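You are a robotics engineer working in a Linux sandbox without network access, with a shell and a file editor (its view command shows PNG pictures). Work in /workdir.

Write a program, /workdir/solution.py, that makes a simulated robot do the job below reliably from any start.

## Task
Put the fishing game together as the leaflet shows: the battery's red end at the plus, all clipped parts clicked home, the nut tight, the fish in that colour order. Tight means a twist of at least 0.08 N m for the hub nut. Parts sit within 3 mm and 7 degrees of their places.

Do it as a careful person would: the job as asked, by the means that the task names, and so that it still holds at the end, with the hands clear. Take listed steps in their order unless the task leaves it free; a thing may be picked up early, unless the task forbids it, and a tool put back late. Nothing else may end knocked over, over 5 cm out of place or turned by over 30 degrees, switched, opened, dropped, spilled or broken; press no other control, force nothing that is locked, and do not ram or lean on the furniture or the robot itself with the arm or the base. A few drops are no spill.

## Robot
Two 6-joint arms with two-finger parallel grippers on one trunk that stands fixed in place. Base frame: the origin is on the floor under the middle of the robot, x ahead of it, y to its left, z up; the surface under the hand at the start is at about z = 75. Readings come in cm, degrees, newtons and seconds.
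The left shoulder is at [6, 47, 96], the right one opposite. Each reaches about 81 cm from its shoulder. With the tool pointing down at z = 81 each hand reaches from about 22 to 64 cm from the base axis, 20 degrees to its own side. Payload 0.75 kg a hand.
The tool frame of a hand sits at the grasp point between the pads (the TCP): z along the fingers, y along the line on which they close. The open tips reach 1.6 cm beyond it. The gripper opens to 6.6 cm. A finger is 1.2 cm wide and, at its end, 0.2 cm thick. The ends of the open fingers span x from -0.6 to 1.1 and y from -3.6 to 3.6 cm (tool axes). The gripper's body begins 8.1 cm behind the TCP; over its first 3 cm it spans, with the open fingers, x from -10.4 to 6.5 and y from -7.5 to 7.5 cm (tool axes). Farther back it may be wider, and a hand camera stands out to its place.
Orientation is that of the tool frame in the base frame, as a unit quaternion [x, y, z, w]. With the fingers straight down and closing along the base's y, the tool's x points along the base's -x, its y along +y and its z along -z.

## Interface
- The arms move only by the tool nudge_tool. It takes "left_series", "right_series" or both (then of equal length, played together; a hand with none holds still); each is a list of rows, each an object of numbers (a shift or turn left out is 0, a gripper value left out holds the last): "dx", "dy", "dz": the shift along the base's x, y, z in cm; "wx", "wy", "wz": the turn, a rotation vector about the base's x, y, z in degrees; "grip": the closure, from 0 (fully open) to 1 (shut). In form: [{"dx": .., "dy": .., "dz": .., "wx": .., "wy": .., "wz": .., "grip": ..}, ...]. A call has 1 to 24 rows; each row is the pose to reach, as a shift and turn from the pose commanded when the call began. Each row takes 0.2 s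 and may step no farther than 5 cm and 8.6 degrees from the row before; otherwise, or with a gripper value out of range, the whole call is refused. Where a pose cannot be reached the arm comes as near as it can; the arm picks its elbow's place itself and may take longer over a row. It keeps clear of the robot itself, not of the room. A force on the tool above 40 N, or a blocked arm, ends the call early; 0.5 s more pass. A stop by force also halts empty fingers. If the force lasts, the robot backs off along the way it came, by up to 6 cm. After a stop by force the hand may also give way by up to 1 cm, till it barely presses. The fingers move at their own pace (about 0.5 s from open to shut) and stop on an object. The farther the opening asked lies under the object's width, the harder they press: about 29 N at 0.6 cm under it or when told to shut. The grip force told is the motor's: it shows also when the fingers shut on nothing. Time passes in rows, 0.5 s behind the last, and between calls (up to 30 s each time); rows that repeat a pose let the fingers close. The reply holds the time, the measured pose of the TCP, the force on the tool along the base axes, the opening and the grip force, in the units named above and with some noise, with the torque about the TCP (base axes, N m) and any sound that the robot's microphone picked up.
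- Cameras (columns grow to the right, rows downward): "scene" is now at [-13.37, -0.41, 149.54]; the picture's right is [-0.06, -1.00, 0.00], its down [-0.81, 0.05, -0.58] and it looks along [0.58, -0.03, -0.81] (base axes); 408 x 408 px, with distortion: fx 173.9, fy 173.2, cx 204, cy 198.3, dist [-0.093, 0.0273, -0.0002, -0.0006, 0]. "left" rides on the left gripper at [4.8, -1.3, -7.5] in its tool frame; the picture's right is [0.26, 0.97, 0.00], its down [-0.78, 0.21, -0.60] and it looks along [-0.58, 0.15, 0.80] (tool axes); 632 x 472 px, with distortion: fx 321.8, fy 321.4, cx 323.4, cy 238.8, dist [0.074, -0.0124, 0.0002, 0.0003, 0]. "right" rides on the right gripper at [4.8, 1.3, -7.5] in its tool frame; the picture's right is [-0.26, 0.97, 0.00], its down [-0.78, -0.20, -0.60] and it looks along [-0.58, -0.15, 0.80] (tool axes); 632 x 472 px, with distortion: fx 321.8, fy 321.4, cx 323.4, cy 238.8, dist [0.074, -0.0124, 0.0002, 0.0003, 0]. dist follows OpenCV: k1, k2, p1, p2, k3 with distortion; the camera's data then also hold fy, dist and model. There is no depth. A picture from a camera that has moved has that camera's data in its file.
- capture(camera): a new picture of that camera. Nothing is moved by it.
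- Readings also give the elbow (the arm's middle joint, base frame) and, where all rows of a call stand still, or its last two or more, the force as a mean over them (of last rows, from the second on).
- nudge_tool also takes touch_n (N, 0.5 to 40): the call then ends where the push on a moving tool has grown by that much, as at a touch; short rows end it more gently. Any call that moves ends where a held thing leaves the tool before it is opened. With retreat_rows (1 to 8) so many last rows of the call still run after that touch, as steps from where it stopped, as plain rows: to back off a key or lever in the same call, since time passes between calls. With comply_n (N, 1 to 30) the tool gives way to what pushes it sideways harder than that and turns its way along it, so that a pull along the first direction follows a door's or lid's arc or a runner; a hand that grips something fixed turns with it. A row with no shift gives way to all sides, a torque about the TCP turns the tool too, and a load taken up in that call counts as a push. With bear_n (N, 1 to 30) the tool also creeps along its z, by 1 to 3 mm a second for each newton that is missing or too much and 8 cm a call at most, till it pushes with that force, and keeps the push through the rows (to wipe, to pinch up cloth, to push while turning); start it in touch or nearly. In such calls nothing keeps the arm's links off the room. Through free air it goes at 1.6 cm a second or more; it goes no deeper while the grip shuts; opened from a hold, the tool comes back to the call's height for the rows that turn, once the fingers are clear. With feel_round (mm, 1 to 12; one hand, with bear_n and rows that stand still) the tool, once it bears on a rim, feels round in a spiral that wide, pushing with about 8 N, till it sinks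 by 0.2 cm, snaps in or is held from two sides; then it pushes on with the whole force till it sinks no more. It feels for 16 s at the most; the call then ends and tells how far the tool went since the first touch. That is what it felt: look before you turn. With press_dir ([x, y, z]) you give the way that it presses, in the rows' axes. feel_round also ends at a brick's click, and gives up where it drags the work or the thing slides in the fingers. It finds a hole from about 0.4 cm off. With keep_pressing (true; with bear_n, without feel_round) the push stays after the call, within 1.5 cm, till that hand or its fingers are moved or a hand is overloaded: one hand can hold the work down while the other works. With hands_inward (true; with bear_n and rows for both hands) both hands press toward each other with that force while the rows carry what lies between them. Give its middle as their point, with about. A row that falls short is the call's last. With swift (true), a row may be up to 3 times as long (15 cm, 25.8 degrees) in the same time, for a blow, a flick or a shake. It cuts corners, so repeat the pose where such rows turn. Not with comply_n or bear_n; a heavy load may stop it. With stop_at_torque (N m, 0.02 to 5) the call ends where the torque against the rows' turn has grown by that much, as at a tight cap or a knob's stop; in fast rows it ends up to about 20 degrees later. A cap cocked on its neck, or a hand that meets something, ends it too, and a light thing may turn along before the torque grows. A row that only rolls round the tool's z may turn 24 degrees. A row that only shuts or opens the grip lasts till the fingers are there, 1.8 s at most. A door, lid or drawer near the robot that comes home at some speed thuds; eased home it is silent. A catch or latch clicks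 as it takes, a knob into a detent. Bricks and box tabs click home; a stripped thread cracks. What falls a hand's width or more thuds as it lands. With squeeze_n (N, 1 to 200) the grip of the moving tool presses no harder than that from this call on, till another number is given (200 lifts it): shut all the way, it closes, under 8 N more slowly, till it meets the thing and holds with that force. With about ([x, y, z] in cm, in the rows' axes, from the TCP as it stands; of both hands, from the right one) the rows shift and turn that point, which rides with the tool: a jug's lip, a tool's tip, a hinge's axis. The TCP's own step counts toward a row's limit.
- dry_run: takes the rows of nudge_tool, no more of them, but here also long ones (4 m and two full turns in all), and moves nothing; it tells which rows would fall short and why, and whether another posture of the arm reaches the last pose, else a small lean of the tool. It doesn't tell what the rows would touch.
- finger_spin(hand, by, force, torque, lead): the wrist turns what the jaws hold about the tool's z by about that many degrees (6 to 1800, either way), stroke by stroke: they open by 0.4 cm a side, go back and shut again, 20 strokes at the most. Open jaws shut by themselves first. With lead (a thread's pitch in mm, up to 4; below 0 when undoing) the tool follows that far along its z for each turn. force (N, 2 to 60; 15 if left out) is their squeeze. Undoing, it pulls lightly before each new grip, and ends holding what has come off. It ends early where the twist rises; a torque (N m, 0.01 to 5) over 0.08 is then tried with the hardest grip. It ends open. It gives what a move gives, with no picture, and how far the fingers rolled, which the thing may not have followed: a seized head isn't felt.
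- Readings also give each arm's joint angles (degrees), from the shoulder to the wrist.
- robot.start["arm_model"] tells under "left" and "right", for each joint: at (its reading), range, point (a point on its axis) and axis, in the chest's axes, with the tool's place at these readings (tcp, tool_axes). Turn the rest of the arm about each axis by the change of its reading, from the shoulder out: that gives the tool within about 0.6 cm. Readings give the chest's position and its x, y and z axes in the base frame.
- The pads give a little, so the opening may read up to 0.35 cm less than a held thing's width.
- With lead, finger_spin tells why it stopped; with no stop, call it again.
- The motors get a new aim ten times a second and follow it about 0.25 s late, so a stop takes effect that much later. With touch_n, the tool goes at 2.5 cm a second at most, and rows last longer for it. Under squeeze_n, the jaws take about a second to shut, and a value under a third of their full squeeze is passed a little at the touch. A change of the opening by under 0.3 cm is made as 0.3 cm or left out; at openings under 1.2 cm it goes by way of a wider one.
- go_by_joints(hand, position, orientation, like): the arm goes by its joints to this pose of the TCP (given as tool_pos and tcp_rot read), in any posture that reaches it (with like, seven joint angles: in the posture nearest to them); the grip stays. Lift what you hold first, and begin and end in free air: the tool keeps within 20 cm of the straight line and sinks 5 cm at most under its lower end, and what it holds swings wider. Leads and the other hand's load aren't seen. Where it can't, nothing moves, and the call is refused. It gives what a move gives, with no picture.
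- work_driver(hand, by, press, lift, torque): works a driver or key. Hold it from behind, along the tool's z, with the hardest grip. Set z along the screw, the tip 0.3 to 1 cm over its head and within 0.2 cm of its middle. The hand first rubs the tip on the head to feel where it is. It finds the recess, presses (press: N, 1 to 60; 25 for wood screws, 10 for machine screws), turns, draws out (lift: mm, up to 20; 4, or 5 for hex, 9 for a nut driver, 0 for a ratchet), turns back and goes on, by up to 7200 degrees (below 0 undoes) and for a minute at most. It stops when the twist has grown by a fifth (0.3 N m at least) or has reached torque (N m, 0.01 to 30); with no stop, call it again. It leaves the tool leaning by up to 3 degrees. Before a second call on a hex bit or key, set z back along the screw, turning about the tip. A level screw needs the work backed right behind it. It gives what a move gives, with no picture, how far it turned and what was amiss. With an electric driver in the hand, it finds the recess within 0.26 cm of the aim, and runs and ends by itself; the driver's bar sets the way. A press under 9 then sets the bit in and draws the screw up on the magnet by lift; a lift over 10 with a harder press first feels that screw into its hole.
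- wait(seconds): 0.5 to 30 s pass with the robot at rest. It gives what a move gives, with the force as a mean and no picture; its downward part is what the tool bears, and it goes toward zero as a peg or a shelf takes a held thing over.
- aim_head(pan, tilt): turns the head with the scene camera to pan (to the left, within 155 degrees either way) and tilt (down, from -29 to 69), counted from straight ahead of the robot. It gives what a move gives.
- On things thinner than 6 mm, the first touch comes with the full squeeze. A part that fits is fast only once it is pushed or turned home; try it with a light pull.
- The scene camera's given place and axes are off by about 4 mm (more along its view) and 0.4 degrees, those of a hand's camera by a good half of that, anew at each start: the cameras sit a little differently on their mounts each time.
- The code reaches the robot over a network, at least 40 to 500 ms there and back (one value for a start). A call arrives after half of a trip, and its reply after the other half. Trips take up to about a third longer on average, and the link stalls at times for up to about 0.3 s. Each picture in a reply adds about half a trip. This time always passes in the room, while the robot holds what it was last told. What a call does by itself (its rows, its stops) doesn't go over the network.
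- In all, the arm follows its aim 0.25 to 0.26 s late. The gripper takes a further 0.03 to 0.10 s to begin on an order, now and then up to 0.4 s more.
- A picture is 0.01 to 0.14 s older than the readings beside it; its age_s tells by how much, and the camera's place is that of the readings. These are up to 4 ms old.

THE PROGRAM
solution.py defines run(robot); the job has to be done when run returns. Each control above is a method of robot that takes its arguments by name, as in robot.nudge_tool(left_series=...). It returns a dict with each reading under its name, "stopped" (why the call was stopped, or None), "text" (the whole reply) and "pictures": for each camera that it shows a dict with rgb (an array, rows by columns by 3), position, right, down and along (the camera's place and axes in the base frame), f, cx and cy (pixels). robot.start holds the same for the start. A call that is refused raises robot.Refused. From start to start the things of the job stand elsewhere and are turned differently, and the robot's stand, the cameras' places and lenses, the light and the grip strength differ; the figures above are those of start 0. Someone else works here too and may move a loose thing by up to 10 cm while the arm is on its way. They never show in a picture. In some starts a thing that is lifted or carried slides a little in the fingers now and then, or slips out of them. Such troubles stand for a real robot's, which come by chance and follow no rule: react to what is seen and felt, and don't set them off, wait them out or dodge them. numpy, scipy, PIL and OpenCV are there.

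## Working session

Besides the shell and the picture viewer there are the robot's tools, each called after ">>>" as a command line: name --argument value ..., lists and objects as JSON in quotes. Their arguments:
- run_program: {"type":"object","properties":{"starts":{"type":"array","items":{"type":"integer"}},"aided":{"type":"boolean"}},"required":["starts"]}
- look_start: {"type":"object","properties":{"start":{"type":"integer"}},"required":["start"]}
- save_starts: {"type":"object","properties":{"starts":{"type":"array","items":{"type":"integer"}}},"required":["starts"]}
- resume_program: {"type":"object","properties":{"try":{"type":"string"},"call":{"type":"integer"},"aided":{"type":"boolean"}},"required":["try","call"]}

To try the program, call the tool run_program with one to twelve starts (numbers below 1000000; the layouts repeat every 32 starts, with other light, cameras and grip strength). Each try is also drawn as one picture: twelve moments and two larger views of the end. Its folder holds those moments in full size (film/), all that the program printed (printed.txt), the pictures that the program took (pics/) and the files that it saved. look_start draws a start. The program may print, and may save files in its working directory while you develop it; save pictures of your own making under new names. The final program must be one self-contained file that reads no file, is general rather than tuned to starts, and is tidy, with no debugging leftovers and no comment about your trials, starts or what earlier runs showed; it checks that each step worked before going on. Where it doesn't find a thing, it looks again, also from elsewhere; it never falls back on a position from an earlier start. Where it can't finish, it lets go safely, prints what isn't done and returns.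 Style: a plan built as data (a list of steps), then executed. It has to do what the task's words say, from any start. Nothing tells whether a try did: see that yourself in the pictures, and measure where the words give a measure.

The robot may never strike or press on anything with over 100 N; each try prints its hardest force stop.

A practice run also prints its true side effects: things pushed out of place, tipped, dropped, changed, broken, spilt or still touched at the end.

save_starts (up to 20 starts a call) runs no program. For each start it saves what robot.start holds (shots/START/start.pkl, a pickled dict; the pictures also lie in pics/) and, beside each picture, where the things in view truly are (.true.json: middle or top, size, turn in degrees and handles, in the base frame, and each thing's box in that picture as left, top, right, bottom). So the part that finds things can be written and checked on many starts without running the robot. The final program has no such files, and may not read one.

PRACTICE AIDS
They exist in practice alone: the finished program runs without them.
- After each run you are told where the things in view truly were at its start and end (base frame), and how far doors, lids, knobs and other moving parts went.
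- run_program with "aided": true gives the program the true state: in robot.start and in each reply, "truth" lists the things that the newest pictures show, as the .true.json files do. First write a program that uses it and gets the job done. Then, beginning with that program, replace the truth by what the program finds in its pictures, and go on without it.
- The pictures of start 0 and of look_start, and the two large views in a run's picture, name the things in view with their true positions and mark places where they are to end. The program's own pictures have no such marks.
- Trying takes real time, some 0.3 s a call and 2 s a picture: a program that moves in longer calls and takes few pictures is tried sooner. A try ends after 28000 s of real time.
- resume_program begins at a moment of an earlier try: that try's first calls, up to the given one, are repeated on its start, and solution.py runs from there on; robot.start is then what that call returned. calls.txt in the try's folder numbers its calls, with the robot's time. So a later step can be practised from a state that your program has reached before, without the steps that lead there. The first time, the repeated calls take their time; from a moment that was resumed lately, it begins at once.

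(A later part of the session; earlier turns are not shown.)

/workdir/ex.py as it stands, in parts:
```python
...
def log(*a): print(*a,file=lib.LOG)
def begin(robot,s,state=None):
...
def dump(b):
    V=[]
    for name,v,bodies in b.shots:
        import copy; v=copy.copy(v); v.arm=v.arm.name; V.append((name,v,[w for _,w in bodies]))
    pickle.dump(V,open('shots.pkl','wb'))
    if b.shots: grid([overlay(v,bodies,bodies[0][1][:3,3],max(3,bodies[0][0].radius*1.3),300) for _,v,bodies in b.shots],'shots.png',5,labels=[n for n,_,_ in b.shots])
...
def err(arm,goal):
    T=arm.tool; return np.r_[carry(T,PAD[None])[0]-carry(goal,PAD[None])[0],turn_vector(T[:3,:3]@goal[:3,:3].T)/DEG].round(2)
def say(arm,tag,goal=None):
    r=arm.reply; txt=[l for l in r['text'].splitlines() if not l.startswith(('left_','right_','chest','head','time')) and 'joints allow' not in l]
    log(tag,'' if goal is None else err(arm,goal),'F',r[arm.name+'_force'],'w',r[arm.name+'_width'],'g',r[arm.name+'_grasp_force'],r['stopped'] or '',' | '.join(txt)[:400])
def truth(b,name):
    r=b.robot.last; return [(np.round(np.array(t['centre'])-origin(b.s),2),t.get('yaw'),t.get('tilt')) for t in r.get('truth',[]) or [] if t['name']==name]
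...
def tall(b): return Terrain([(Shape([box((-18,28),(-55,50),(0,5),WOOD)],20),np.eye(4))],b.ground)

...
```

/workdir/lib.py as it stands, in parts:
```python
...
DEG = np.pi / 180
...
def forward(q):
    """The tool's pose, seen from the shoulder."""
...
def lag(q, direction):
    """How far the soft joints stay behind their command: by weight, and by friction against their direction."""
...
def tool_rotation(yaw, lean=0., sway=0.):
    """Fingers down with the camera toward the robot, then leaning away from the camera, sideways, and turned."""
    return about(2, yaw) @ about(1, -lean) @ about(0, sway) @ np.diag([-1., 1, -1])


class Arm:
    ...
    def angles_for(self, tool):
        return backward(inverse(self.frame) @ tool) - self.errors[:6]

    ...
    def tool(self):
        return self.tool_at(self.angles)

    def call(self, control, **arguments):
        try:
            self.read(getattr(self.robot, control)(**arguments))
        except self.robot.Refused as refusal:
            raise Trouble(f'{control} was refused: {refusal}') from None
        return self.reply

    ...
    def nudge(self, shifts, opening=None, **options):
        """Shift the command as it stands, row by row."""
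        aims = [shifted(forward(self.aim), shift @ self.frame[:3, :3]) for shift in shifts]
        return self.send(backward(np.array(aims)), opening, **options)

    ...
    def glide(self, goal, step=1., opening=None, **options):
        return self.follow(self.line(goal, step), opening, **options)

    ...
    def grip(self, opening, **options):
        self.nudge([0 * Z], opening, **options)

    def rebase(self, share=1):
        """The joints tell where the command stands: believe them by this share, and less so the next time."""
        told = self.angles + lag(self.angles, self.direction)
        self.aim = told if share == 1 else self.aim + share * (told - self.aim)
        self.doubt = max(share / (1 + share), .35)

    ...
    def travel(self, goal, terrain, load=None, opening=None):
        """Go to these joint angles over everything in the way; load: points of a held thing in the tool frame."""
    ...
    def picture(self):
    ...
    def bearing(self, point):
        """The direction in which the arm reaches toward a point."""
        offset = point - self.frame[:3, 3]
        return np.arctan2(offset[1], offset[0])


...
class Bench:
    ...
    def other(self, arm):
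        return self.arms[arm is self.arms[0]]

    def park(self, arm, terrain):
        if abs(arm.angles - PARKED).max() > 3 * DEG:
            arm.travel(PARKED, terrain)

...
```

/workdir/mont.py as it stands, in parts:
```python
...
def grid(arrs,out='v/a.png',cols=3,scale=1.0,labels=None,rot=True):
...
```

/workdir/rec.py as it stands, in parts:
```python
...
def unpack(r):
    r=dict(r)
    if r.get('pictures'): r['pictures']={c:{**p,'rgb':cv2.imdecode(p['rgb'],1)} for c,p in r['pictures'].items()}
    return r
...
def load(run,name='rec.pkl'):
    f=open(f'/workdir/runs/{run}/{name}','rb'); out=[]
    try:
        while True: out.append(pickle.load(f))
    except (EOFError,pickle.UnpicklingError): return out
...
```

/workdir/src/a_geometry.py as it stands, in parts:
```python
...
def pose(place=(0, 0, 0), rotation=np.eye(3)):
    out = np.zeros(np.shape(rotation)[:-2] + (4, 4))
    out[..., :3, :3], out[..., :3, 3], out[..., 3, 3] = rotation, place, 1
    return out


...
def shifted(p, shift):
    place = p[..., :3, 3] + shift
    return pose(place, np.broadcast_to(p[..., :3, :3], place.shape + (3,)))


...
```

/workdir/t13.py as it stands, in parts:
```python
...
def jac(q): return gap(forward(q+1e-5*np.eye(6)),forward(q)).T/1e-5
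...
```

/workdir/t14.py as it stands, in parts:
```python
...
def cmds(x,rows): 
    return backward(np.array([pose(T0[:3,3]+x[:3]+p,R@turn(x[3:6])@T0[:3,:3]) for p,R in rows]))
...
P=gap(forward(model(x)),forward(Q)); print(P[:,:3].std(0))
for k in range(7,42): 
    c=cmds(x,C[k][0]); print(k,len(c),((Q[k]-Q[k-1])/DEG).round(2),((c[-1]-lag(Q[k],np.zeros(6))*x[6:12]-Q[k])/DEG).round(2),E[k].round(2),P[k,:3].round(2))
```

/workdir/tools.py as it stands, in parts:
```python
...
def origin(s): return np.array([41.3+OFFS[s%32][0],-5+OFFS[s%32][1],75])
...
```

>>> resume_program --try "013_start10" --call 57 --aided true

```text
start 10: the program ran to its end; ended at 391 s after 131 calls; force stops 0; side effects: none; picture: runs/020_start10/film.png
truly, at the start (base frame, cm): pond turntable middle [40.3, 20.5, 77.8], turned -90.0 degrees; red fish middle [42.9, -29.6, 78.1], turned -90.0 degrees; yellow fish middle [38.5, -24.0, 78.1], turned -90.0 degrees; white fish middle [47.3, -29.6, 78.1], turned -90.0 degrees; red fish middle [38.5, -35.2, 78.1], turned -90.0 degrees; yellow fish middle [42.9, -35.2, 78.1], turned -90.0 degrees; white fish middle [38.5, -29.6, 78.1], turned -90.0 degrees; red fish middle [47.3, -24.0, 78.1], turned -90.0 degrees; yellow fish middle [55.8, -37.2, 76.7], turned 167.0 degrees; white fish middle [42.9, -24.0, 78.1], turned -90.0 degrees; game battery middle [26.3, 20.0, 77.6], turned -90.0 degrees; geared motor middle [43.5, -43.8, 76.3], turned 178.0 degrees; drive cog middle [22.6, 27.7, 77.0], turned -131.0 degrees; motor housing middle [32.5, -34.0, 77.4], turned -90.0 degrees; hub nut middle [28.6, 12.6, 77.1], turned -124.0 degrees; fishing rod middle [26.3, -30.0, 77.5], turned -90.0 degrees
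truly, at the end (base frame, cm): pond turntable middle [36.2, -0.9, 80.5], turned -91.0 degrees; red fish middle [42.8, -29.3, 78.1], turned -90.0 degrees; yellow fish middle [38.4, -23.7, 78.1], turned -90.0 degrees; white fish middle [47.1, -29.3, 78.1], turned -90.0 degrees; red fish middle [38.4, -34.9, 78.1], turned -90.0 degrees; yellow fish middle [42.8, -34.9, 78.1], turned -90.0 degrees; white fish middle [38.4, -29.3, 78.1], turned -90.0 degrees; red fish middle [47.1, -23.7, 78.1], turned -90.0 degrees; yellow fish middle [55.8, -37.2, 76.7], turned 167.0 degrees; white fish middle [42.7, -23.7, 78.1], turned -90.0 degrees; geared motor middle [36.0, -11.5, 78.9], turned -90.0 degrees; motor housing middle [36.0, -13.4, 79.9], turned -91.0 degrees; hub nut middle [32.2, -2.2, 81.5], turned -56.0 degrees; fishing rod middle [26.2, -29.7, 77.5], turned -90.0 degrees; fishing rod middle [22.6, -29.7, 77.5], turned -90.0 degrees; game base middle [36.1, -4.7, 80.0], turned -91.0 degrees
```

```bash
cd /workdir; cat runs/020_start10/log.txt
```

```text
leg battery left cost 0.0 5.0 tilt 1 (array([-5. ,  5. ,  4.1]), array([1., 0., 0.]))
  refit battery 0.51 [-0.   -0.01  0.01] [-10.01  25.03   2.61]
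   settle [-0.01  0.09 -0.02]
  at part [-0.07  0.04 -0.08]
  width 1.27
  tool for [0.]
  in hand 0.4 [-0.02  0.01 -0.04  0.   -0.02 -0.  ]
   settle [-0.01 -0.06 -0.04]
down part [-5.    5.08  4.09] F [-2.5, 5.3, 3.5] w 1.27 t 132.8  
  refit battery 0.4 [ 0.01  0.   -0.01] [-4.99  5.    4.09]
truth (array([-5. ,  5. ,  4.1]), -90.0, 0)
leg battery right cost 0.0 1.0 tilt 0 None
  refit battery 0.36 [-0.02  0.01 -0.01] [-5.01  5.01  4.08]
   settle [-0.23 -0.16 -0.17]
   settle [-0.12 -0.13 -0.14]
  at part [-0.16 -0.04 -0.05]
  width 1.27
  tool for [0.7]
  in hand 0.32 [ 0.06  0.02 -0.05  0.    0.01  0.  ]
   settle [-0.11 -0.1  -0.03]
   settle [-0.08 -0.   -0.05]
saved battery.pkl at call 28
above part [  0.08 -11.     4.1 ] F [1.6, 1.1, 2.6] w 1.27 t 167.2  
off part [  0.15 -10.73   3.79] F [-4.9, -6.8, 1.9] w 1.27 t 168.3  
bear 25 {'feel_round': 4} part [  0.21 -10.99   2.7 ] F [-0.5, -0.3, 3.2] w 1.27 t 172.6 stopped in row 3 (right hand): it sank and bears again, or is held from two sides; the commanded pose is now the measured one the right tool went since the first touch: [0.09, -0.26, -0.71] | heard: snap | stopped in row 3 (right hand): it sank and bears again, or is held from two sides; the commanded pose is now the measured one
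after part [  0.21 -10.99   2.7 ] F [-0.3, 0.2, 0.5] w 1.27 t 173.9  
   aim-told [-0.15  0.21 -0.4 ]
  refit battery 0.3 [-0.23 -0.01  0.01] [ -0.02 -11.     2.71]
truth (array([  0.1, -10.9,   3. ]), -90.0, 12)
leg motor right cost 0.0 0.0 tilt 1 None
  refit motor 0.58 [0.01 0.02 0.  ] [  7.23 -38.79   1.36]
   settle [ 0.06 -0.03  0.04]
  at part [-0.09 -0.08  0.03]
  width 2.08
  tool for [0.]
  in hand 0.26 [-0.2  -0.01  0.16 -0.02  0.09  0.01]
   settle [ 0.02 -0.08  0.06]
saved motor.pkl at call 45
above part [-0.02 -6.72  4.01] F [5.9, 7.4, -3.7] w 2.08 t 198.8  
off part [ 0.17 -6.64  3.81] F [-6.2, -5.4, 2.1] w 2.08 t 199.8  
bear 25 {'feel_round': 4} part [ 0.05 -6.65  3.2 ] F [-0.6, -1.3, 0.7] w 2.08 t 211.8 stopped in row 3 (right hand): it sank and bears again, or is held from two sides; the commanded pose is now the measured one the right tool went since the first touch: [-0.11, -0.06, -0.34] | heard: snap | stopped in row 3 (right hand): it sank and bears again, or is held from two sides; the commanded pose is now the measured one
after part [ 0.04 -6.65  3.2 ] F [-1.4, -0.9, 0.2] w 2.08 t 213.2  
   aim-told [ 0.25 -0.11 -0.37]
  refit motor 0.13 [ 0.02  0.06 -0.02] [ 0.06 -6.6   3.18]
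truth (array([ 0. , -6.8,  3.4]), -89.0, 0)
leg cog left cost 1.2 2.0 tilt 20 None
  refit cog 0.19 [ 0.03  0.12 -0.  ] [-13.7   32.82   1.99]
   settle [-0.17  0.01  0.1 ]
  at part [-0.16  0.03  0.11]
  width 2.13
  tool for [0.6]
  in hand 0.16 [-0.08 -0.02 -0.07  0.01 -0.02 -0.07]
   settle [-0.06  0.09 -0.  ]
   settle [ 0.01 -0.07  0.37]
   settle [ 0.09 -0.05  0.13]
   settle [ 0.06 -0.07  0.17]
   settle [-0.13  0.02 -0.26]
saved cog.pkl at call 67
above part [ 0.13 -5.38  5.61] F [-0.5, -0.1, 2.7] w 2.13 t 247.8  
off part [ 0.26 -5.45  5.33] F [-6.1, 13.9, 1.7] w 2.13 t 248.7  
bear 25 {'feel_round': 4} part [ 1.54 -7.14  4.45] F [-5.3, 10.5, 0.1] w 2.08 t 264.8 stopped in row 3 (left hand): it sank and bears again, or is held from two sides; the commanded pose is now the measured one the left tool went since the first touch: [1.12, -1.28, -0.85] | stopped in row 3 (left hand): it sank and bears again, or is held from two sides; the commanded pose is now the measured one
after part [ 1.54 -7.13  4.45] F [-4.9, 10.6, -0.3] w 2.08 t 266.2  
   aim-told [-0.29 -0.1  -0.76]
  refit cog 0.07 [-0.02  0.21 -0.  ] [ 1.52 -6.92  4.45]
truth (array([ 2. , -7. ,  3.6]), -54.0, 56)
leg housing right cost 0.9 1.3 tilt 20 None
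  refit housing 0.69 [0.03 0.04 0.04] [ -3.72 -28.96   2.48]
   settle [-0.12 -0.02 -0.02]
  at part [-0.08  0.03  0.05]
  width 5.83
  tool for [0.5]
  in hand 0.61 [ 0.03  0.02  0.04 -0.01  0.    0.  ]
   settle [ 0.04 -0.11  0.09]
   settle [0.07 0.08 0.05]
   settle [ 0.03  0.   -0.02]
saved housing.pkl at call 87
above part [-0.03 -8.85  5.12] F [1.1, 0.4, 2.4] w 5.83 t 295.6  
off part [ 0.15 -8.71  4.89] F [-6.4, -8.7, 1.9] w 5.83 t 296.7  
bear 25 {'feel_round': 4} part [ 0.02 -8.75  4.29] F [-4.8, -6.6, -1.3] w 5.83 t 303.6 stopped in row 3 (right hand): it sank and bears again, or is held from two sides; the commanded pose is now the measured one the right tool went since the first touch: [-0.05, -0.05, -0.37] | heard: snap | stopped in row 3 (right hand): it sank and bears again, or is held from two sides; the commanded pose is now the measured one
after part [ 0.02 -8.75  4.32] F [-4.6, -6.0, -0.7] w 5.83 t 304.9  
   aim-told [ 0.21 -0.16 -0.44]
  refit housing 0.66 [ 0.02 -0.01  0.13] [ 0.04 -8.76  4.45]
truth (array([ 0. , -8.8,  4.4]), -90.0, 0)
leg turntable left cost 0.0 0.0 tilt 0 None
  refit turntable 0.78 [-0.03  0.    0.  ] [ 3.95 25.52  2.76]
   settle [-0.1  -0.01 -0.08]
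  at part [-0.04  0.02  0.05]
  width 3.13
  tool for [0.]
  in hand 0.69 [ 0.    0.   -0.01  0.   -0.01  0.  ]
   settle [-0.05 -0.08  0.11]
   settle [ 0.08 -0.11  0.46]
   settle [ 0.04 -0.06  0.03]
saved turntable.pkl at call 106
above part [-0.04  3.86  8.17] F [-3.9, 7.5, 1.1] w 3.13 t 332.6  
off part [0.17 3.86 7.89] F [10.4, -15.5, -2.2] w 3.13 t 333.7  
bear 10 {'feel_round': 4} part [-0.03  3.85  4.96] F [2.1, -3.2, 2.1] w 3.13 t 342.9 stopped in row 3 (left hand): it sank and bears again, or is held from two sides; the commanded pose is now the measured one the left tool went since the first touch: [-0.26, 0.11, -2.77] | stopped in row 3 (left hand): it sank and bears again, or is held from two sides; the commanded pose is now the measured one
after part [-0.03  3.85  4.97] F [3.0, -3.4, 0.6] w 3.13 t 344.3  
   aim-told [0.27 0.15 0.59]
  refit turntable 0.69 [-0.02 -0.03 -0.01] [-0.05  3.83  4.96]
truth (array([0. , 3.8, 5. ]), -90.0, 0)
leg nut left cost 0.0 0.0 tilt 0 None
  refit nut 0.61 [-0.    0.04  0.02] [-7.71 17.64  2.14]
   settle [-0.08  0.01  0.05]
  at part [-0.08 -0.01 -0.01]
  width 2.48
  tool for [0.]
  in hand 0.62 [-0.06 -0.02  0.05 -0.01  0.03 -0.  ]
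   settle [-0.02  0.11 -0.05]
   settle [-0.03  0.02  0.06]
saved nut.pkl at call 124
above part [0.03 3.78 8.44] F [1.1, -1.8, 2.1] w 2.46 t 367.9  
off part [0.12 3.83 8.27] F [0.6, -0.2, 3.1] w 2.46 t 368.9  
bear 8 {'feel_round': 4} part [0.01 3.93 7.48] F [-0.2, -3.1, 3.3] w 2.43 t 386.7  the left tool went since the first touch: [-0.1, 0.11, -0.21]
after part [0.01 3.93 7.48] F [1.2, -3.5, 3.9] w 2.43 t 388.1  
   aim-told [ 0.18  0.29 -0.15]
  refit nut 0.03 [-0.09 -0.45  0.  ] [-0.08  3.49  7.48]
truth (array([-3.8,  2.6,  6.8]), -34.0, 162)
saved end.pkl at call 131
```

View /workdir/runs/020_start10/shots.png

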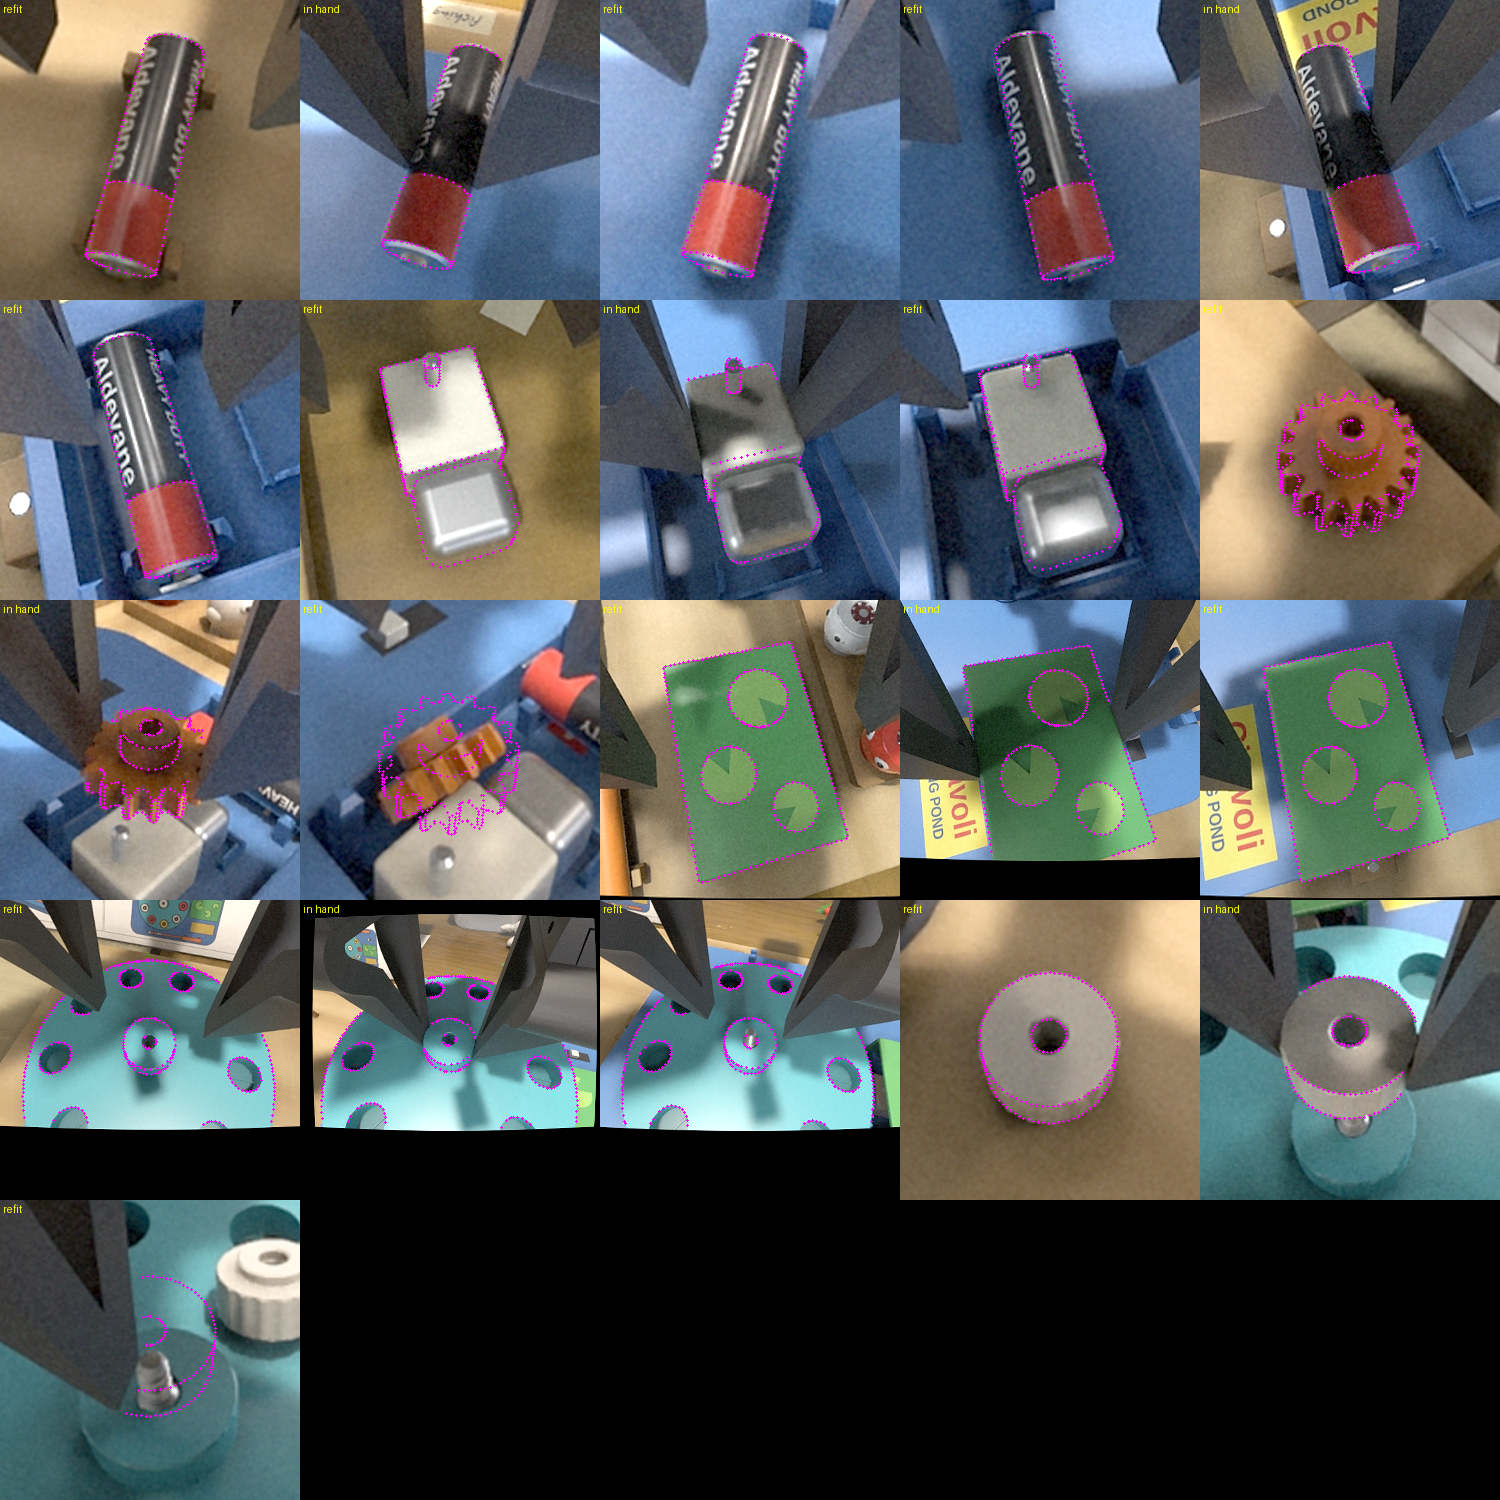

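View /workdir/runs/020_start10/film.png

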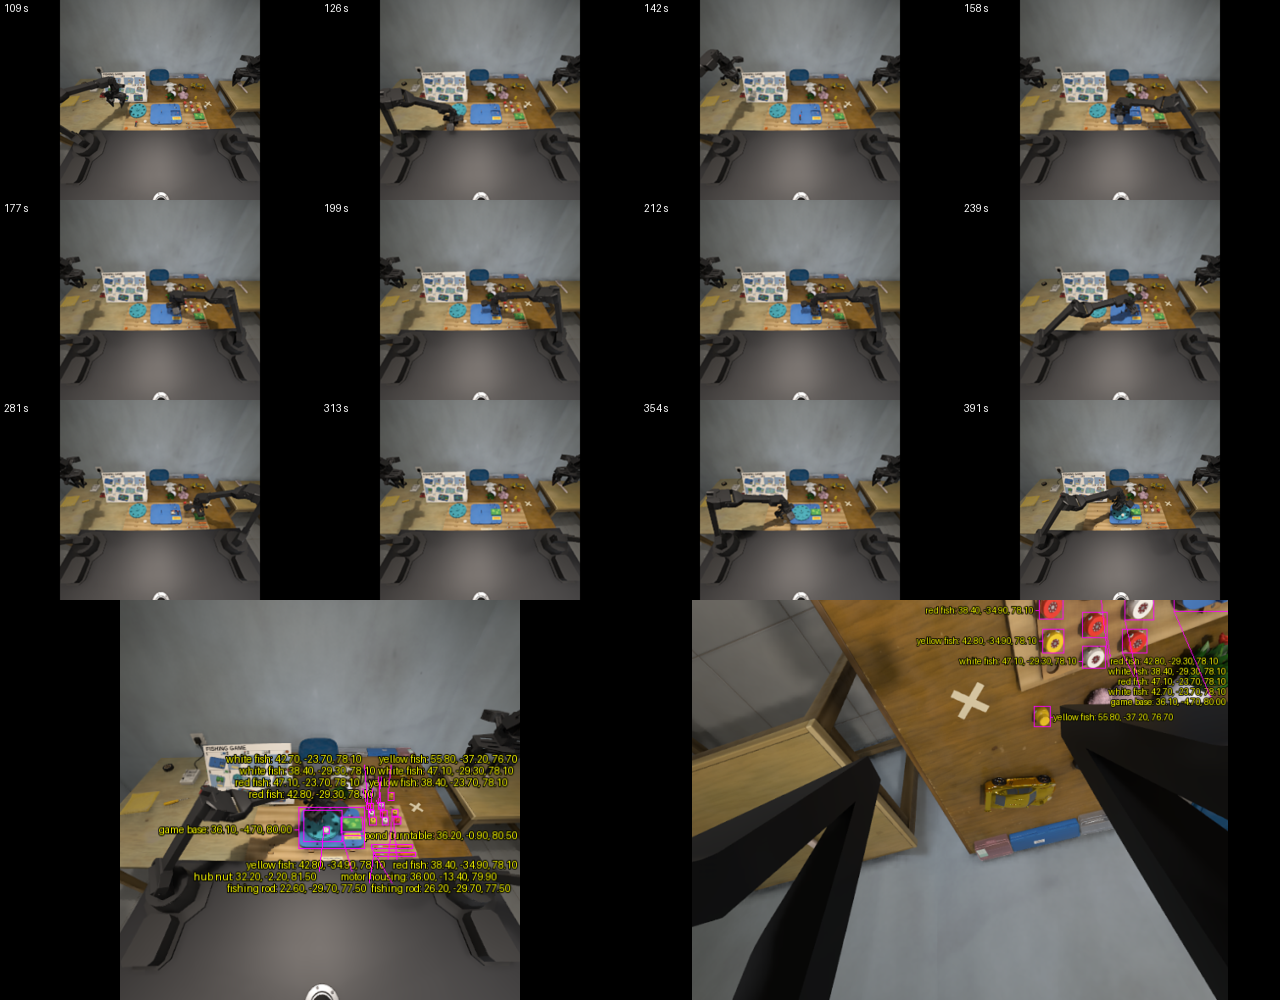

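```bash
cd /workdir; cat > t15.py <<'E'
from tools import *
import rec
L=rec.load(sys.argv[1]); a=int(sys.argv[2]); ims=[]; lab=[]
for i,(n,k,r) in enumerate(L):
    if i<a: continue
    kk={x:(y if not x.endswith('series') else (len(y),{p:round(q,2) for p,q in y[-1].items()})) for x,y in k.items()}
    print(i,n,kk,r.get('time'),r.get('left_tool_pos'),r.get('left_force'),r.get('left_width'),[l for l in r['text'].splitlines() if 'heard' in l])
    if r.get('truth') and n=='capture': print('     ',[(t['name'],np.round(np.array(t['centre'])-origin(10),1).tolist(),t.get('tilt')) for t in r['truth'] if t['name'] in('game base','hub nut','pond turntable')])
    if n=='capture': ims.append(list(rec.unpack(r)['pictures'].values())[0]['rgb']); lab.append(str(i))
grid(ims[-4:],'v/a.png',2,labels=lab[-4:])
E
python3 t15.py 020_start10 118
```

```text
118 nudge_tool {'left_series': (4, {'dx': -0.01, 'dy': 0.01, 'dz': -1.99, 'wx': 0.07, 'wy': 0.17, 'wz': 0.01})} 358.9 [28.44, 12.49, 78.44] [0.1, -0.2, 3.5] 4.62 []
119 nudge_tool {'left_series': (1, {'dx': 0.0, 'dy': 0.0, 'dz': -0.0, 'wx': -0.0, 'wy': -0.0, 'wz': -0.0, 'grip': 1.0})} 360.1 [28.32, 12.46, 78.35] [-1.2, 0.7, 3.8] 2.48 []
120 nudge_tool {'left_series': (3, {'dx': 0.39, 'dy': -0.62, 'dz': 3.57, 'wx': -1.74, 'wy': -1.14, 'wz': 0.17})} 361.5 [28.31, 12.5, 80.68] [-0.5, -0.9, -5.4] 2.46 []
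121 nudge_tool {'left_series': (9, {'dx': 7.01, 'dy': -13.7, 'dz': 4.59, 'wx': 0.8, 'wy': 0.82, 'wz': 33.82})} 364.1 [36.14, -1.6, 86.32] [1.4, -0.8, 2.3] 2.46 []
122 capture {'camera': 'left'} None None None None []
      [('pond turntable', [0.0, 3.8, 5.0], 0), ('hub nut', [0.0, 3.8, 10.1], 1)]
123 nudge_tool {'left_series': (4, {'dx': 0.48, 'dy': 0.29, 'dz': -1.52, 'wx': -1.13, 'wy': 1.51, 'wz': -0.03})} 366.1 [36.2, -1.67, 84.76] [-0.4, -1.6, 2.8] 2.46 []
124 nudge_tool {'left_series': (5, {'dx': -0.01, 'dy': 0.04, 'dz': -0.02, 'wx': -0.07, 'wy': 0.0, 'wz': 0.06})} 367.9 [36.21, -1.58, 84.65] [1.1, -1.8, 2.1] 2.46 []
125 nudge_tool {'left_series': (1, {'dx': 0.09, 'dy': 0.11, 'dz': -0.18, 'wx': 0.02, 'wy': 0.03, 'wz': 0.04})} 368.9 [36.3, -1.52, 84.48] [0.6, -0.2, 3.1] 2.46 []
126 nudge_tool {'left_series': (3, {'dx': 0.0, 'dy': 0.0, 'dz': -0.0, 'wx': -0.0, 'wy': -0.0, 'wz': -0.0}), 'bear_n': 8, 'press_dir': [0, 0, -1], 'feel_round': 4} 386.7 [36.15, -1.33, 83.7] [-0.2, -3.1, 3.3] 2.43 []
127 capture {'camera': 'left'} None None None None []
      [('pond turntable', [0.0, 3.8, 5.0], 0), ('hub nut', [0.0, 3.9, 7.7], 1)]
128 nudge_tool {'left_series': (1, {'dx': 0.0, 'dy': 0.0, 'dz': -0.0, 'wx': 0.0, 'wy': 0.0, 'wz': -0.0})} 388.1 [36.15, -1.33, 83.7] [1.2, -3.5, 3.9] 2.43 []
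129 nudge_tool {'left_series': (1, {'dx': 0.0, 'dy': 0.0, 'dz': -0.0, 'wx': 0.0, 'wy': 0.0, 'wz': -0.0, 'grip': 0.52})} 389.2 [35.99, -0.89, 83.16] [-0.4, -0.7, 2.8] 3.35 []
130 nudge_tool {'left_series': (4, {'dx': -0.39, 'dy': 0.25, 'dz': 4.41, 'wx': 0.47, 'wy': -0.03, 'wz': -0.07})} 390.8 [35.48, 0.32, 85.14] [2.9, -4.3, -4.6] 3.24 []
131 capture {'camera': 'left'} None None None None []
      [('pond turntable', [-0.1, 4.1, 5.5], 3), ('hub nut', [-3.8, 2.6, 6.8], 162)]
```

View /workdir/v/a.png

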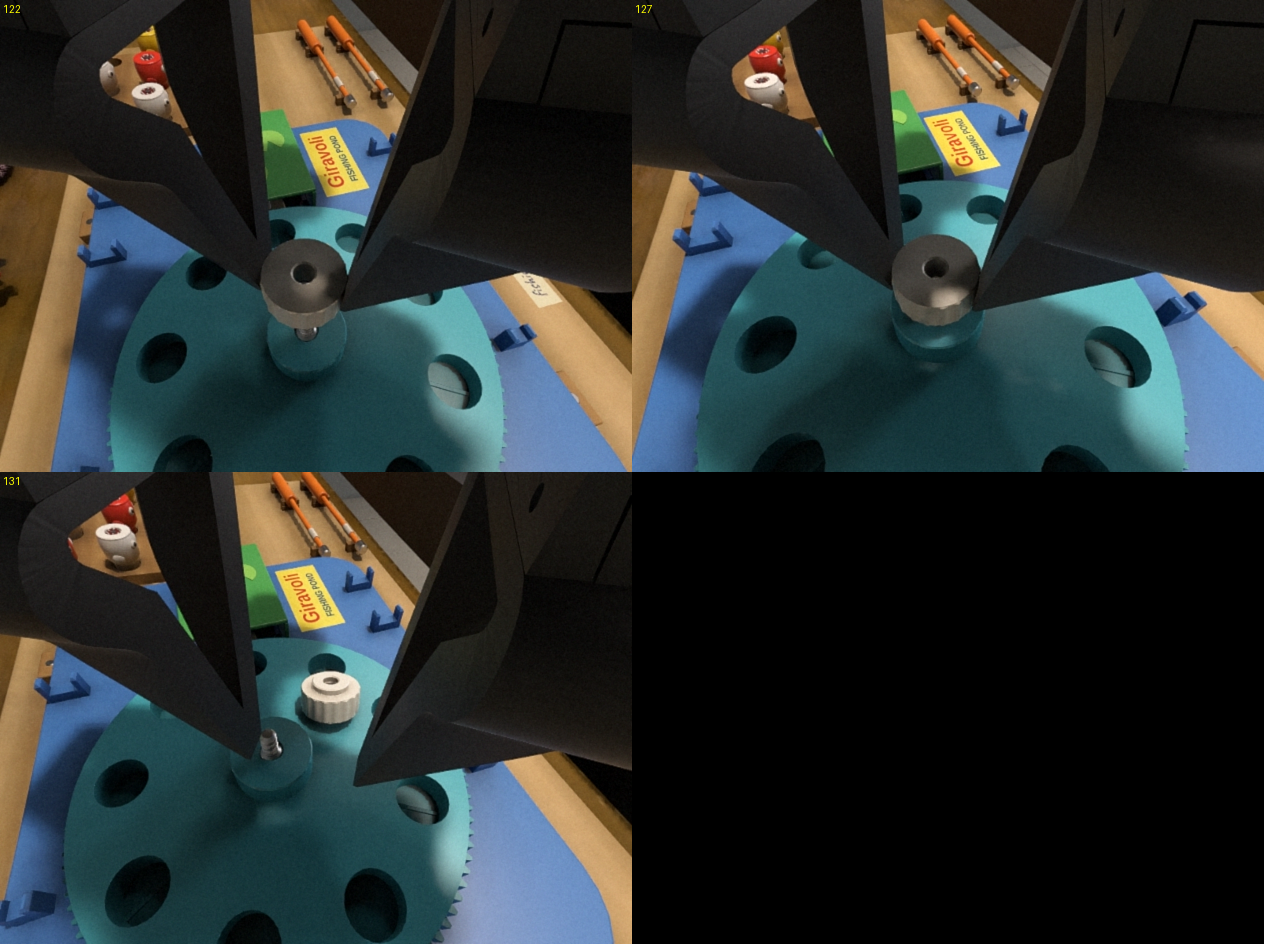

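```bash
cd /workdir; cat > t16.py <<'E'
from t13 import *
from t14 import C,Q,x,cmds
A=[];B=[]
for (rows,r),q in zip(C,Q):
    J=jac(q); J[:3]/=100; tau=J.T@np.r_[r['right_force'],r['right_torque']]
    A.append((cmds(x,rows)[-1]-q)/DEG); B.append(np.r_[tau,lag(q,np.zeros(6))/DEG])
A=np.array(A); B=np.array(B)
for j in range(6):
    M=np.c_[A[:,j],B[:,6+j],np.ones(len(A))]; c=np.linalg.lstsq(M,B[:,j],rcond=None)[0]; print(j,c,(M@c-B[:,j]).std(),B[:,j].std(), np.abs(B[:,j]).mean())
import matplotlib
E
sed -i 's/^for k in range(7,42): $/for k in range(0):/' t14.py; sed -i '$d' t16.py; python3 t16.py; grep -n "def plot" -A16 mont.py
```

```text
[-0.054  0.047  0.57 ] [ 0.201 -0.797 -0.032] [1.    0.885 1.066 1.106 0.526 1.   ] [1.221 1.051 1.171 1.173 0.665 1.113]
[0.088 0.106 0.171 0.164 0.179 0.232]
[0.054 0.061 0.065]
0 [-0.684  0.     0.031] 0.25932597362061055 0.3586875375920441 0.2943319317987612
1 [-0.793  1.061  0.096] 0.7459134149359503 0.8275855743683755 1.0321822349279193
2 [-3.587  0.944 -0.877] 0.8897154414791361 1.5618497726064278 1.4447705030560636
3 [0.281 0.713 0.014] 0.13337078191713952 0.16199766459655826 0.138027356098366
4 [ 0.33  -0.06   0.018] 0.9263458544360261 0.9282834427784826 0.6433915155528482
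5 [-0.149  0.     0.005] 0.04915119924389207 0.08096761637270741 0.07454133865082475
29:def plot(series,size=(400,300),line=False,title=''):
30-    import cv2
31-    im=np.full((size[1],size[0],3),255,np.uint8); X=np.concatenate([s[0] for s in series]); Y=np.concatenate([s[1] for s in series])
32-    x0,x1,y0,y1=X.min(),X.max()+1e-9,Y.min(),Y.max()+1e-9
33-    f=lambda x,y:(int(30+(x-x0)/(x1-x0)*(size[0]-40)),int(size[1]-20-(y-y0)/(y1-y0)*(size[1]-40)))
34-    cv2.line(im,f(x0,0),f(x1,0),(200,)*3); cv2.line(im,f(0,y0),f(0,y1),(200,)*3)
35-    for s,c in zip(series,[(200,0,0),(0,150,0),(0,0,220),(200,120,0),(150,0,150),(0,0,0)]*3):
36-        P=[f(a,b) for a,b in zip(*s)]
37-        for p in P: cv2.circle(im,p,1,c,-1)
38-        if line: cv2.polylines(im,[np.array(P)],False,c)
39-    cv2.putText(im,f'{title} x[{x0:.2f},{x1:.2f}] y[{y0:.2f},{y1:.2f}]',(3,12),0,.4,(0,0,0)); return im
```

```bash
cd /workdir; cat > solution.py <<'E'
import sys; sys.path.insert(0,'/workdir')
from ex import *
def run(robot):
    b=begin(robot,10); R,L=b.arms; ter=tall(b); out=[]
    def note(arm,tag): say(arm,f'{tag} t{arm.reply["time"]} {arm.tool[:3,3].round(2)} {((arm.aim-arm.angles)/DEG).round(2)}'); out.append((tag,arm.aim.copy(),arm.angles.copy(),arm.reply[arm.name+'_force'],arm.reply[arm.name+'_torque'],arm.reply.get(arm.name+'_mean force')))
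    def absolute(arm,angles):
        T=forward(angles); arm.call('go_by_joints',hand=arm.name,position=(T[:3,3]+arm.shoulder+np.median(arm.biases[-15:],0)).tolist(),orientation=Rotation.from_matrix(T[:3,:3]).as_quat().tolist(),like=arm.reply[arm.name+'_joint angles']); arm.aim=angles
    for arm,P,yaw,lean in ((R,(-5,0,3.4),0,0),(R,(5,8,3.4),0,25),(L,(-5,10,3.4),70,0)):
        b.park(b.other(arm),ter); P=np.array(P); Rm=tool_rotation(arm.bearing(P)+yaw*DEG,lean*DEG); T=pose(P-Rm@[.35,0,1.6],Rm)
        arm.travel(arm.angles_for(shifted(T,2*Z)),ter,opening=0); note(arm,'hover'); absolute(arm,arm.aim); note(arm,'abs')
        arm.glide(T,.5,free=False); note(arm,'touch')
        for s in (-Z,-Z,-Z,X*.7,-X*1.4,X*.7+Y*.7,-Y*1.4,Y*.7,Z):
            arm.nudge([s/3,s*2/3,s,s,s]); note(arm,f'push {s}')
        absolute(arm,arm.angles+lag(arm.angles,0)); note(arm,'abs'); arm.direction*=0
        arm.glide(shifted(T,2*Z),.5,free=False); note(arm,'up'); log(err(arm,shifted(T,2*Z)))
    pickle.dump(out,open('st.pkl','wb'))
E
```

```text
(no output)
```

>>> resume_program --try "013_start10" --call 57

```text
start 10: the program ran to its end; ended at 193 s after 43 calls; force stops 2, the hardest at 45 N; side effects: none; picture: runs/021_start10/film.png
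truly, at the start (base frame, cm): pond turntable middle [40.3, 20.5, 77.8], turned -90.0 degrees; red fish middle [42.9, -29.6, 78.1], turned -90.0 degrees; yellow fish middle [38.5, -24.0, 78.1], turned -90.0 degrees; white fish middle [47.3, -29.6, 78.1], turned -90.0 degrees; red fish middle [38.5, -35.2, 78.1], turned -90.0 degrees; yellow fish middle [42.9, -35.2, 78.1], turned -90.0 degrees; white fish middle [38.5, -29.6, 78.1], turned -90.0 degrees; red fish middle [47.3, -24.0, 78.1], turned -90.0 degrees; yellow fish middle [55.8, -37.2, 76.7], turned 167.0 degrees; white fish middle [42.9, -24.0, 78.1], turned -90.0 degrees; game battery middle [26.3, 20.0, 77.6], turned -90.0 degrees; geared motor middle [43.5, -43.8, 76.3], turned 178.0 degrees; drive cog middle [22.6, 27.7, 77.0], turned -131.0 degrees; motor housing middle [32.5, -34.0, 77.4], turned -90.0 degrees; hub nut middle [28.6, 12.6, 77.1], turned -124.0 degrees; fishing rod middle [26.3, -30.0, 77.5], turned -90.0 degrees
truly, at the end (base frame, cm): pond turntable middle [40.3, 20.5, 77.8], turned -90.0 degrees; red fish middle [42.9, -29.6, 78.1], turned -90.0 degrees; yellow fish middle [38.5, -24.0, 78.1], turned -90.0 degrees; white fish middle [47.3, -29.6, 78.1], turned -90.0 degrees; red fish middle [38.5, -35.2, 78.1], turned -90.0 degrees; yellow fish middle [42.9, -35.2, 78.1], turned -90.0 degrees; white fish middle [38.5, -29.6, 78.1], turned -90.0 degrees; red fish middle [47.3, -24.0, 78.1], turned -90.0 degrees; yellow fish middle [55.8, -37.2, 76.7], turned 167.0 degrees; white fish middle [42.9, -24.0, 78.1], turned -90.0 degrees; game battery middle [26.3, 20.0, 77.6], turned -90.0 degrees; geared motor middle [43.5, -43.8, 76.3], turned 178.0 degrees; drive cog middle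 [22.6, 27.7, 77.0], turned -131.0 degrees; motor housing middle [32.5, -34.0, 77.4], turned -90.0 degrees; hub nut middle [28.6, 12.6, 77.1], turned -124.0 degrees; fishing rod middle [26.3, -30.0, 77.5], turned -90.0 degrees
```

```bash
cd /workdir; cat runs/021_start10/log.txt | cut -c1-220
```

```text
hover t116.7 [-4.4   0.48  7.33] [ 0.46 -0.93  0.6  -0.17 -0.61 -0.09]  F [0.5, 1.1, 2.9] w 0.0 g 23.4  
abs t117.7 [-4.45  0.4   7.23] [ 0.45 -0.93  0.39 -0.16 -0.52  0.  ]  F [1.5, 1.2, 1.4] w 0.0 g 23.6  
touch t119.5 [-4.69  0.41  5.19] [ 0.32 -0.77  0.38 -0.06 -0.42  0.38]  F [1.4, 1.4, 2.3] w 0.0 g 23.1  
push [-0. -0. -1.] t121.3 [-4.65  0.44  4.98] [ 0.33  0.11  0.47 -0.06 -1.17  0.34]  F [1.2, -0.2, 14.9] w 0.0 g 23.8  
push [-0. -0. -1.] t123.0 [-4.63  0.44  4.98] [ 0.32  1.28  0.45 -0.01 -2.1   0.34]  F [-3.1, -6.6, 25.8] w 0.0 g 23.7  
push [-0. -0. -1.] t124.7 [-4.46  0.41  5.01] [ 0.28 -0.73 -0.12 -0.1  -0.05  0.33]  F [0.9, 1.3, -1.0] w 0.0 g 0.0 stopped in row 5 (right hand): the force on the tool passed its limit at 44 N (the readings are from aft
push [0.7 0.  0. ] t126.5 [-4.28  0.46  5.24] [-0.38 -0.13 -0.77  0.25 -0.07 -0.08]  F [-5.6, -8.7, 1.9] w 0.0 g 0.0  stops so far: 1, the hardest at 44 N
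push [-1.4 -0.  -0. ] t128.2 [-4.49  0.38  5.  ] [ 0.78 -1.21  0.77  0.42 -0.32  0.62]  F [7.5, 8.4, 0.4] w 0.0 g 0.1  stops so far: 1, the hardest at 44 N
push [0.7 0.7 0. ] t130.0 [-4.58  1.04  5.2 ] [ 0.03 -0.34 -0.45  0.42 -0.12  0.3 ]  F [-4.6, -8.4, 1.8] w 0.0 g 0.0  stops so far: 1, the hardest at 44 N
push [-0.  -1.4 -0. ] t131.8 [-4.84  0.36  5.  ] [-0.63 -1.15  0.66  0.31 -0.06 -0.09]  F [4.5, 10.0, -0.1] w 0.0 g 0.1  stops so far: 1, the hardest at 44 N
push [0.  0.7 0. ] t133.6 [-4.8   0.39  5.28] [-0.18 -0.15 -0.62  0.31 -0.16  0.28]  F [-5.4, -7.7, 2.3] w 0.0 g 0.1  stops so far: 1, the hardest at 44 N
push [0. 0. 1.] t135.3 [-4.91  0.18  5.42] [-0.16 -1.14 -0.65  0.32 -0.06  0.29]  F [-2.4, -2.7, -2.0] w 0.0 g 0.0  stops so far: 1, the hardest at 44 N
abs t136.3 [-4.91  0.17  5.44] [ 0.01 -1.42 -0.43 -0.01 -0.1   0.  ]  F [-0.8, -0.7, -1.8] w 0.0 g 0.0  stops so far: 1, the hardest at 44 N
up t137.9 [-4.86  0.35  7.09] [-0.41 -2.19 -0.51  0.24 -0.41 -0.04]  F [-0.9, 1.1, -3.6] w 0.0 g 0.1  stops so far: 1, the hardest at 44 N
[-0.04  0.04  0.09 -0.26 -0.02  0.17]
hover t140.4 [4.91 7.66 7.22] [-0.21 -0.59 -0.33 -0.17 -0.06  0.35]  F [0.4, 1.7, 3.5] w 0.0 g 0.0  stops so far: 1, the hardest at 44 N
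abs t141.5 [4.88 7.61 7.12] [-0.2  -0.66 -0.34 -0.16 -0.18  0.35]  F [-2.0, -3.1, 1.5] w 0.0 g 0.1  stops so far: 1, the hardest at 44 N
touch t143.2 [4.9  7.66 5.23] [ 0.41 -0.49 -0.27 -0.23 -0.19  0.22]  F [0.5, -0.6, 3.2] w 0.0 g 0.1  stops so far: 1, the hardest at 44 N
push [-0. -0. -1.] t145.0 [5.02 7.86 5.19] [ 0.38  0.39 -0.17 -0.21 -0.45  0.22]  F [-2.8, -4.6, 11.1] w 0.0 g 0.0  stops so far: 1, the hardest at 44 N
push [-0. -0. -1.] t146.8 [5.15 8.01 5.18] [ 0.38  1.35 -0.14 -0.14 -0.8   0.15]  F [-7.4, -12.3, 21.2] w 0.0 g 0.0  stops so far: 1, the hardest at 44 N
push [-0. -0. -1.] t148.6 [5.34 8.26 5.19] [ 0.37  2.19  0.07 -0.14 -1.03  0.21]  F [-13.7, -20.1, 27.0] w 0.0 g 0.1  stops so far: 1, the hardest at 44 N
push [0.7 0.  0. ] t150.4 [5.57 8.66 5.19] [-0.22  2.23 -0.18 -0.05 -0.45 -0.44]  F [-14.9, -19.5, 26.9] w 0.0 g 0.1  stops so far: 1, the hardest at 44 N
push [-1.4 -0.  -0. ] t152.2 [5.54 8.61 5.2 ] [ 0.9   1.33  1.32 -0.29  0.1   0.59]  F [1.4, -1.2, 20.2] w 0.0 g 0.3  stops so far: 1, the hardest at 44 N
push [0.7 0.7 0. ] t153.9 [5.59 8.7  5.18] [ 0.7   2.35 -0.34 -0.11 -0.65  0.22]  F [-12.9, -19.7, 26.9] w 0.0 g 0.0  stops so far: 1, the hardest at 44 N
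push [-0.  -1.4 -0. ] t155.7 [5.54 8.63 5.21] [-0.06  1.2   1.42 -0.16  0.63 -0.04]  F [4.4, 8.3, 14.6] w 0.0 g 0.1  stops so far: 1, the hardest at 44 N
push [0.  0.7 0. ] t157.5 [5.57 8.67 5.2 ] [ 0.36  1.75  0.6  -0.34 -0.04  0.49]  F [-5.8, -11.4, 20.0] w 0.0 g 0.1  stops so far: 1, the hardest at 44 N
push [0. 0. 1.] t159.3 [5.55 8.66 5.22] [ 0.36  0.66  0.69 -0.31  0.81  0.46]  F [2.6, 2.5, 11.3] w 0.0 g 0.0  stops so far: 1, the hardest at 44 N
abs t160.3 [5.53 8.69 5.22] [-0.02 -1.53 -0.53 -0.09 -0.17 -0.09]  F [0.0, -1.0, -0.6] w 0.0 g 0.0  stops so far: 1, the hardest at 44 N
up t162.1 [4.87 7.65 7.06] [ 0.37 -2.14 -0.33 -0.1   0.03 -0.37]  F [7.2, 9.3, -3.8] w 0.0 g 0.1  stops so far: 1, the hardest at 44 N
[ 0.08 -0.05  0.07  0.13 -0.06 -0.13]
hover t171.8 [-4.58  9.78  6.87] [-0.35 -0.97  0.2   0.42 -0.04 -0.55]  F [1.1, 0.9, 2.6] w 0.0 g 23.6  stops so far: 1, the hardest at 44 N
abs t172.8 [-4.66  9.86  6.7 ] [-0.31 -1.06 -0.01  0.39  0.07 -0.4 ]  F [2.9, -3.8, -0.1] w 0.0 g 23.6  stops so far: 1, the hardest at 44 N
touch t174.4 [-4.62 10.02  5.18] [-0.34 -0.68  0.19  0.26 -0.46 -0.29]  F [-0.3, 1.2, 3.4] w 0.0 g 23.6  stops so far: 1, the hardest at 44 N
push [-0. -0. -1.] t176.2 [-4.57 10.    5.05] [-0.35  0.23  0.4   0.23 -1.45 -0.31]  F [-0.5, 2.3, 16.6] w 0.0 g 23.2  stops so far: 1, the hardest at 44 N
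push [-0. -0. -1.] t178.0 [-4.56  9.93  5.05] [-0.29  1.34  0.5   0.17 -2.4  -0.24]  F [-3.7, 7.4, 29.0] w 0.0 g 23.5  stops so far: 1, the hardest at 44 N
push [-0. -0. -1.] t179.6 [-4.59  9.75  5.09] [-0.28 -0.72 -0.12  0.1  -0.06 -0.33]  F [0.1, -0.9, 0.4] w 0.0 g 0.0 stopped in row 4 (left hand): the force on the tool passed its limit at 45 N (the readings are from afte
push [0.7 0.  0. ] t181.3 [-4.06  9.92  5.28] [-0.23 -0.14 -0.82  0.17  0.01 -0.24]  F [-5.5, 7.9, 2.0] w 0.0 g 0.0  stops so far: 2, the hardest at 45 N
push [-1.4 -0.  -0. ] t183.2 [-4.48 10.06  5.07] [-1.25 -0.84  0.08  0.05  0.09 -0.78]  F [7.3, -8.4, -0.4] w 0.0 g 0.1  stops so far: 2, the hardest at 45 N
push [0.7 0.7 0. ] t185.0 [-4.58 10.18  5.09] [-0.15 -0.92  0.24  0.17  0.11 -0.16]  F [5.6, -10.1, 0.0] w 0.0 g 0.1  stops so far: 2, the hardest at 45 N
push [-0.  -1.4 -0. ] t186.8 [-4.45  9.47  5.34] [-0.69  0.06 -1.05  0.21  0.11 -0.74]  F [-4.6, 8.6, 1.4] w 0.0 g 0.0  stops so far: 2, the hardest at 45 N
push [0.  0.7 0. ] t188.5 [-4.56  9.63  5.07] [-0.26 -0.88  0.15  0.17 -0.06 -0.27]  F [5.2, -8.2, 1.0] w 0.0 g 0.0  stops so far: 2, the hardest at 45 N
push [0. 0. 1.] t190.3 [-4.76  9.98  5.13] [-0.29 -1.79 -0.2   0.19  0.04 -0.32]  F [3.0, -5.9, -4.9] w 0.0 g 0.0  stops so far: 2, the hardest at 45 N
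abs t191.3 [-4.77 10.01  5.15] [-0.01 -1.4  -0.47  0.01 -0.11  0.03]  F [-0.2, 0.6, -2.1] w 0.0 g 0.1  stops so far: 2, the hardest at 45 N
up t192.8 [-4.65  9.96  7.01] [ 0.35 -2.12 -0.78 -0.12  0.2   0.4 ]  F [0.1, -0.2, -3.9] w 0.0 g 0.0  stops so far: 2, the hardest at 45 N
[ 0.01 -0.11  0.01 -0.15 -0.13 -0.02]
```

```bash
cd /workdir; sed -n 178,190p runs/020_start10/calls.txt; cat > solution.py <<'E'
import sys; sys.path.insert(0,'/workdir')
from ex import *
def run(robot):
    b=begin(robot,10,'020_start10/nut.pkl'); R,L=b.arms; arm=L; ims=[]
    def note(tag):
        say(arm,f'{tag} t{arm.reply["time"]} {arm.tool[:3,3].round(2)}'); v=arm.picture(); ims.append(v.image); log('     ',truth(b,'hub nut'),truth(b,'pond turntable'))
    arm.rebase(); arm.call('wait',seconds=1); note('wait')
    arm.grip(3.2); note('open')
    arm.call('wait',seconds=1); note('wait')
    for k in range(3): arm.nudge([Z*.5,Z]); note('up')
    grid(ims,'shots.png',3)
E
```

```text
178 364.1 s nudge_tool
179 364.4 s capture
180 366.1 s nudge_tool
181 367.9 s nudge_tool
182 368.9 s nudge_tool
183 386.7 s nudge_tool
184 387.0 s capture
185 388.1 s nudge_tool
186 389.2 s nudge_tool
187 390.8 s nudge_tool
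188 391.1 s capture
```

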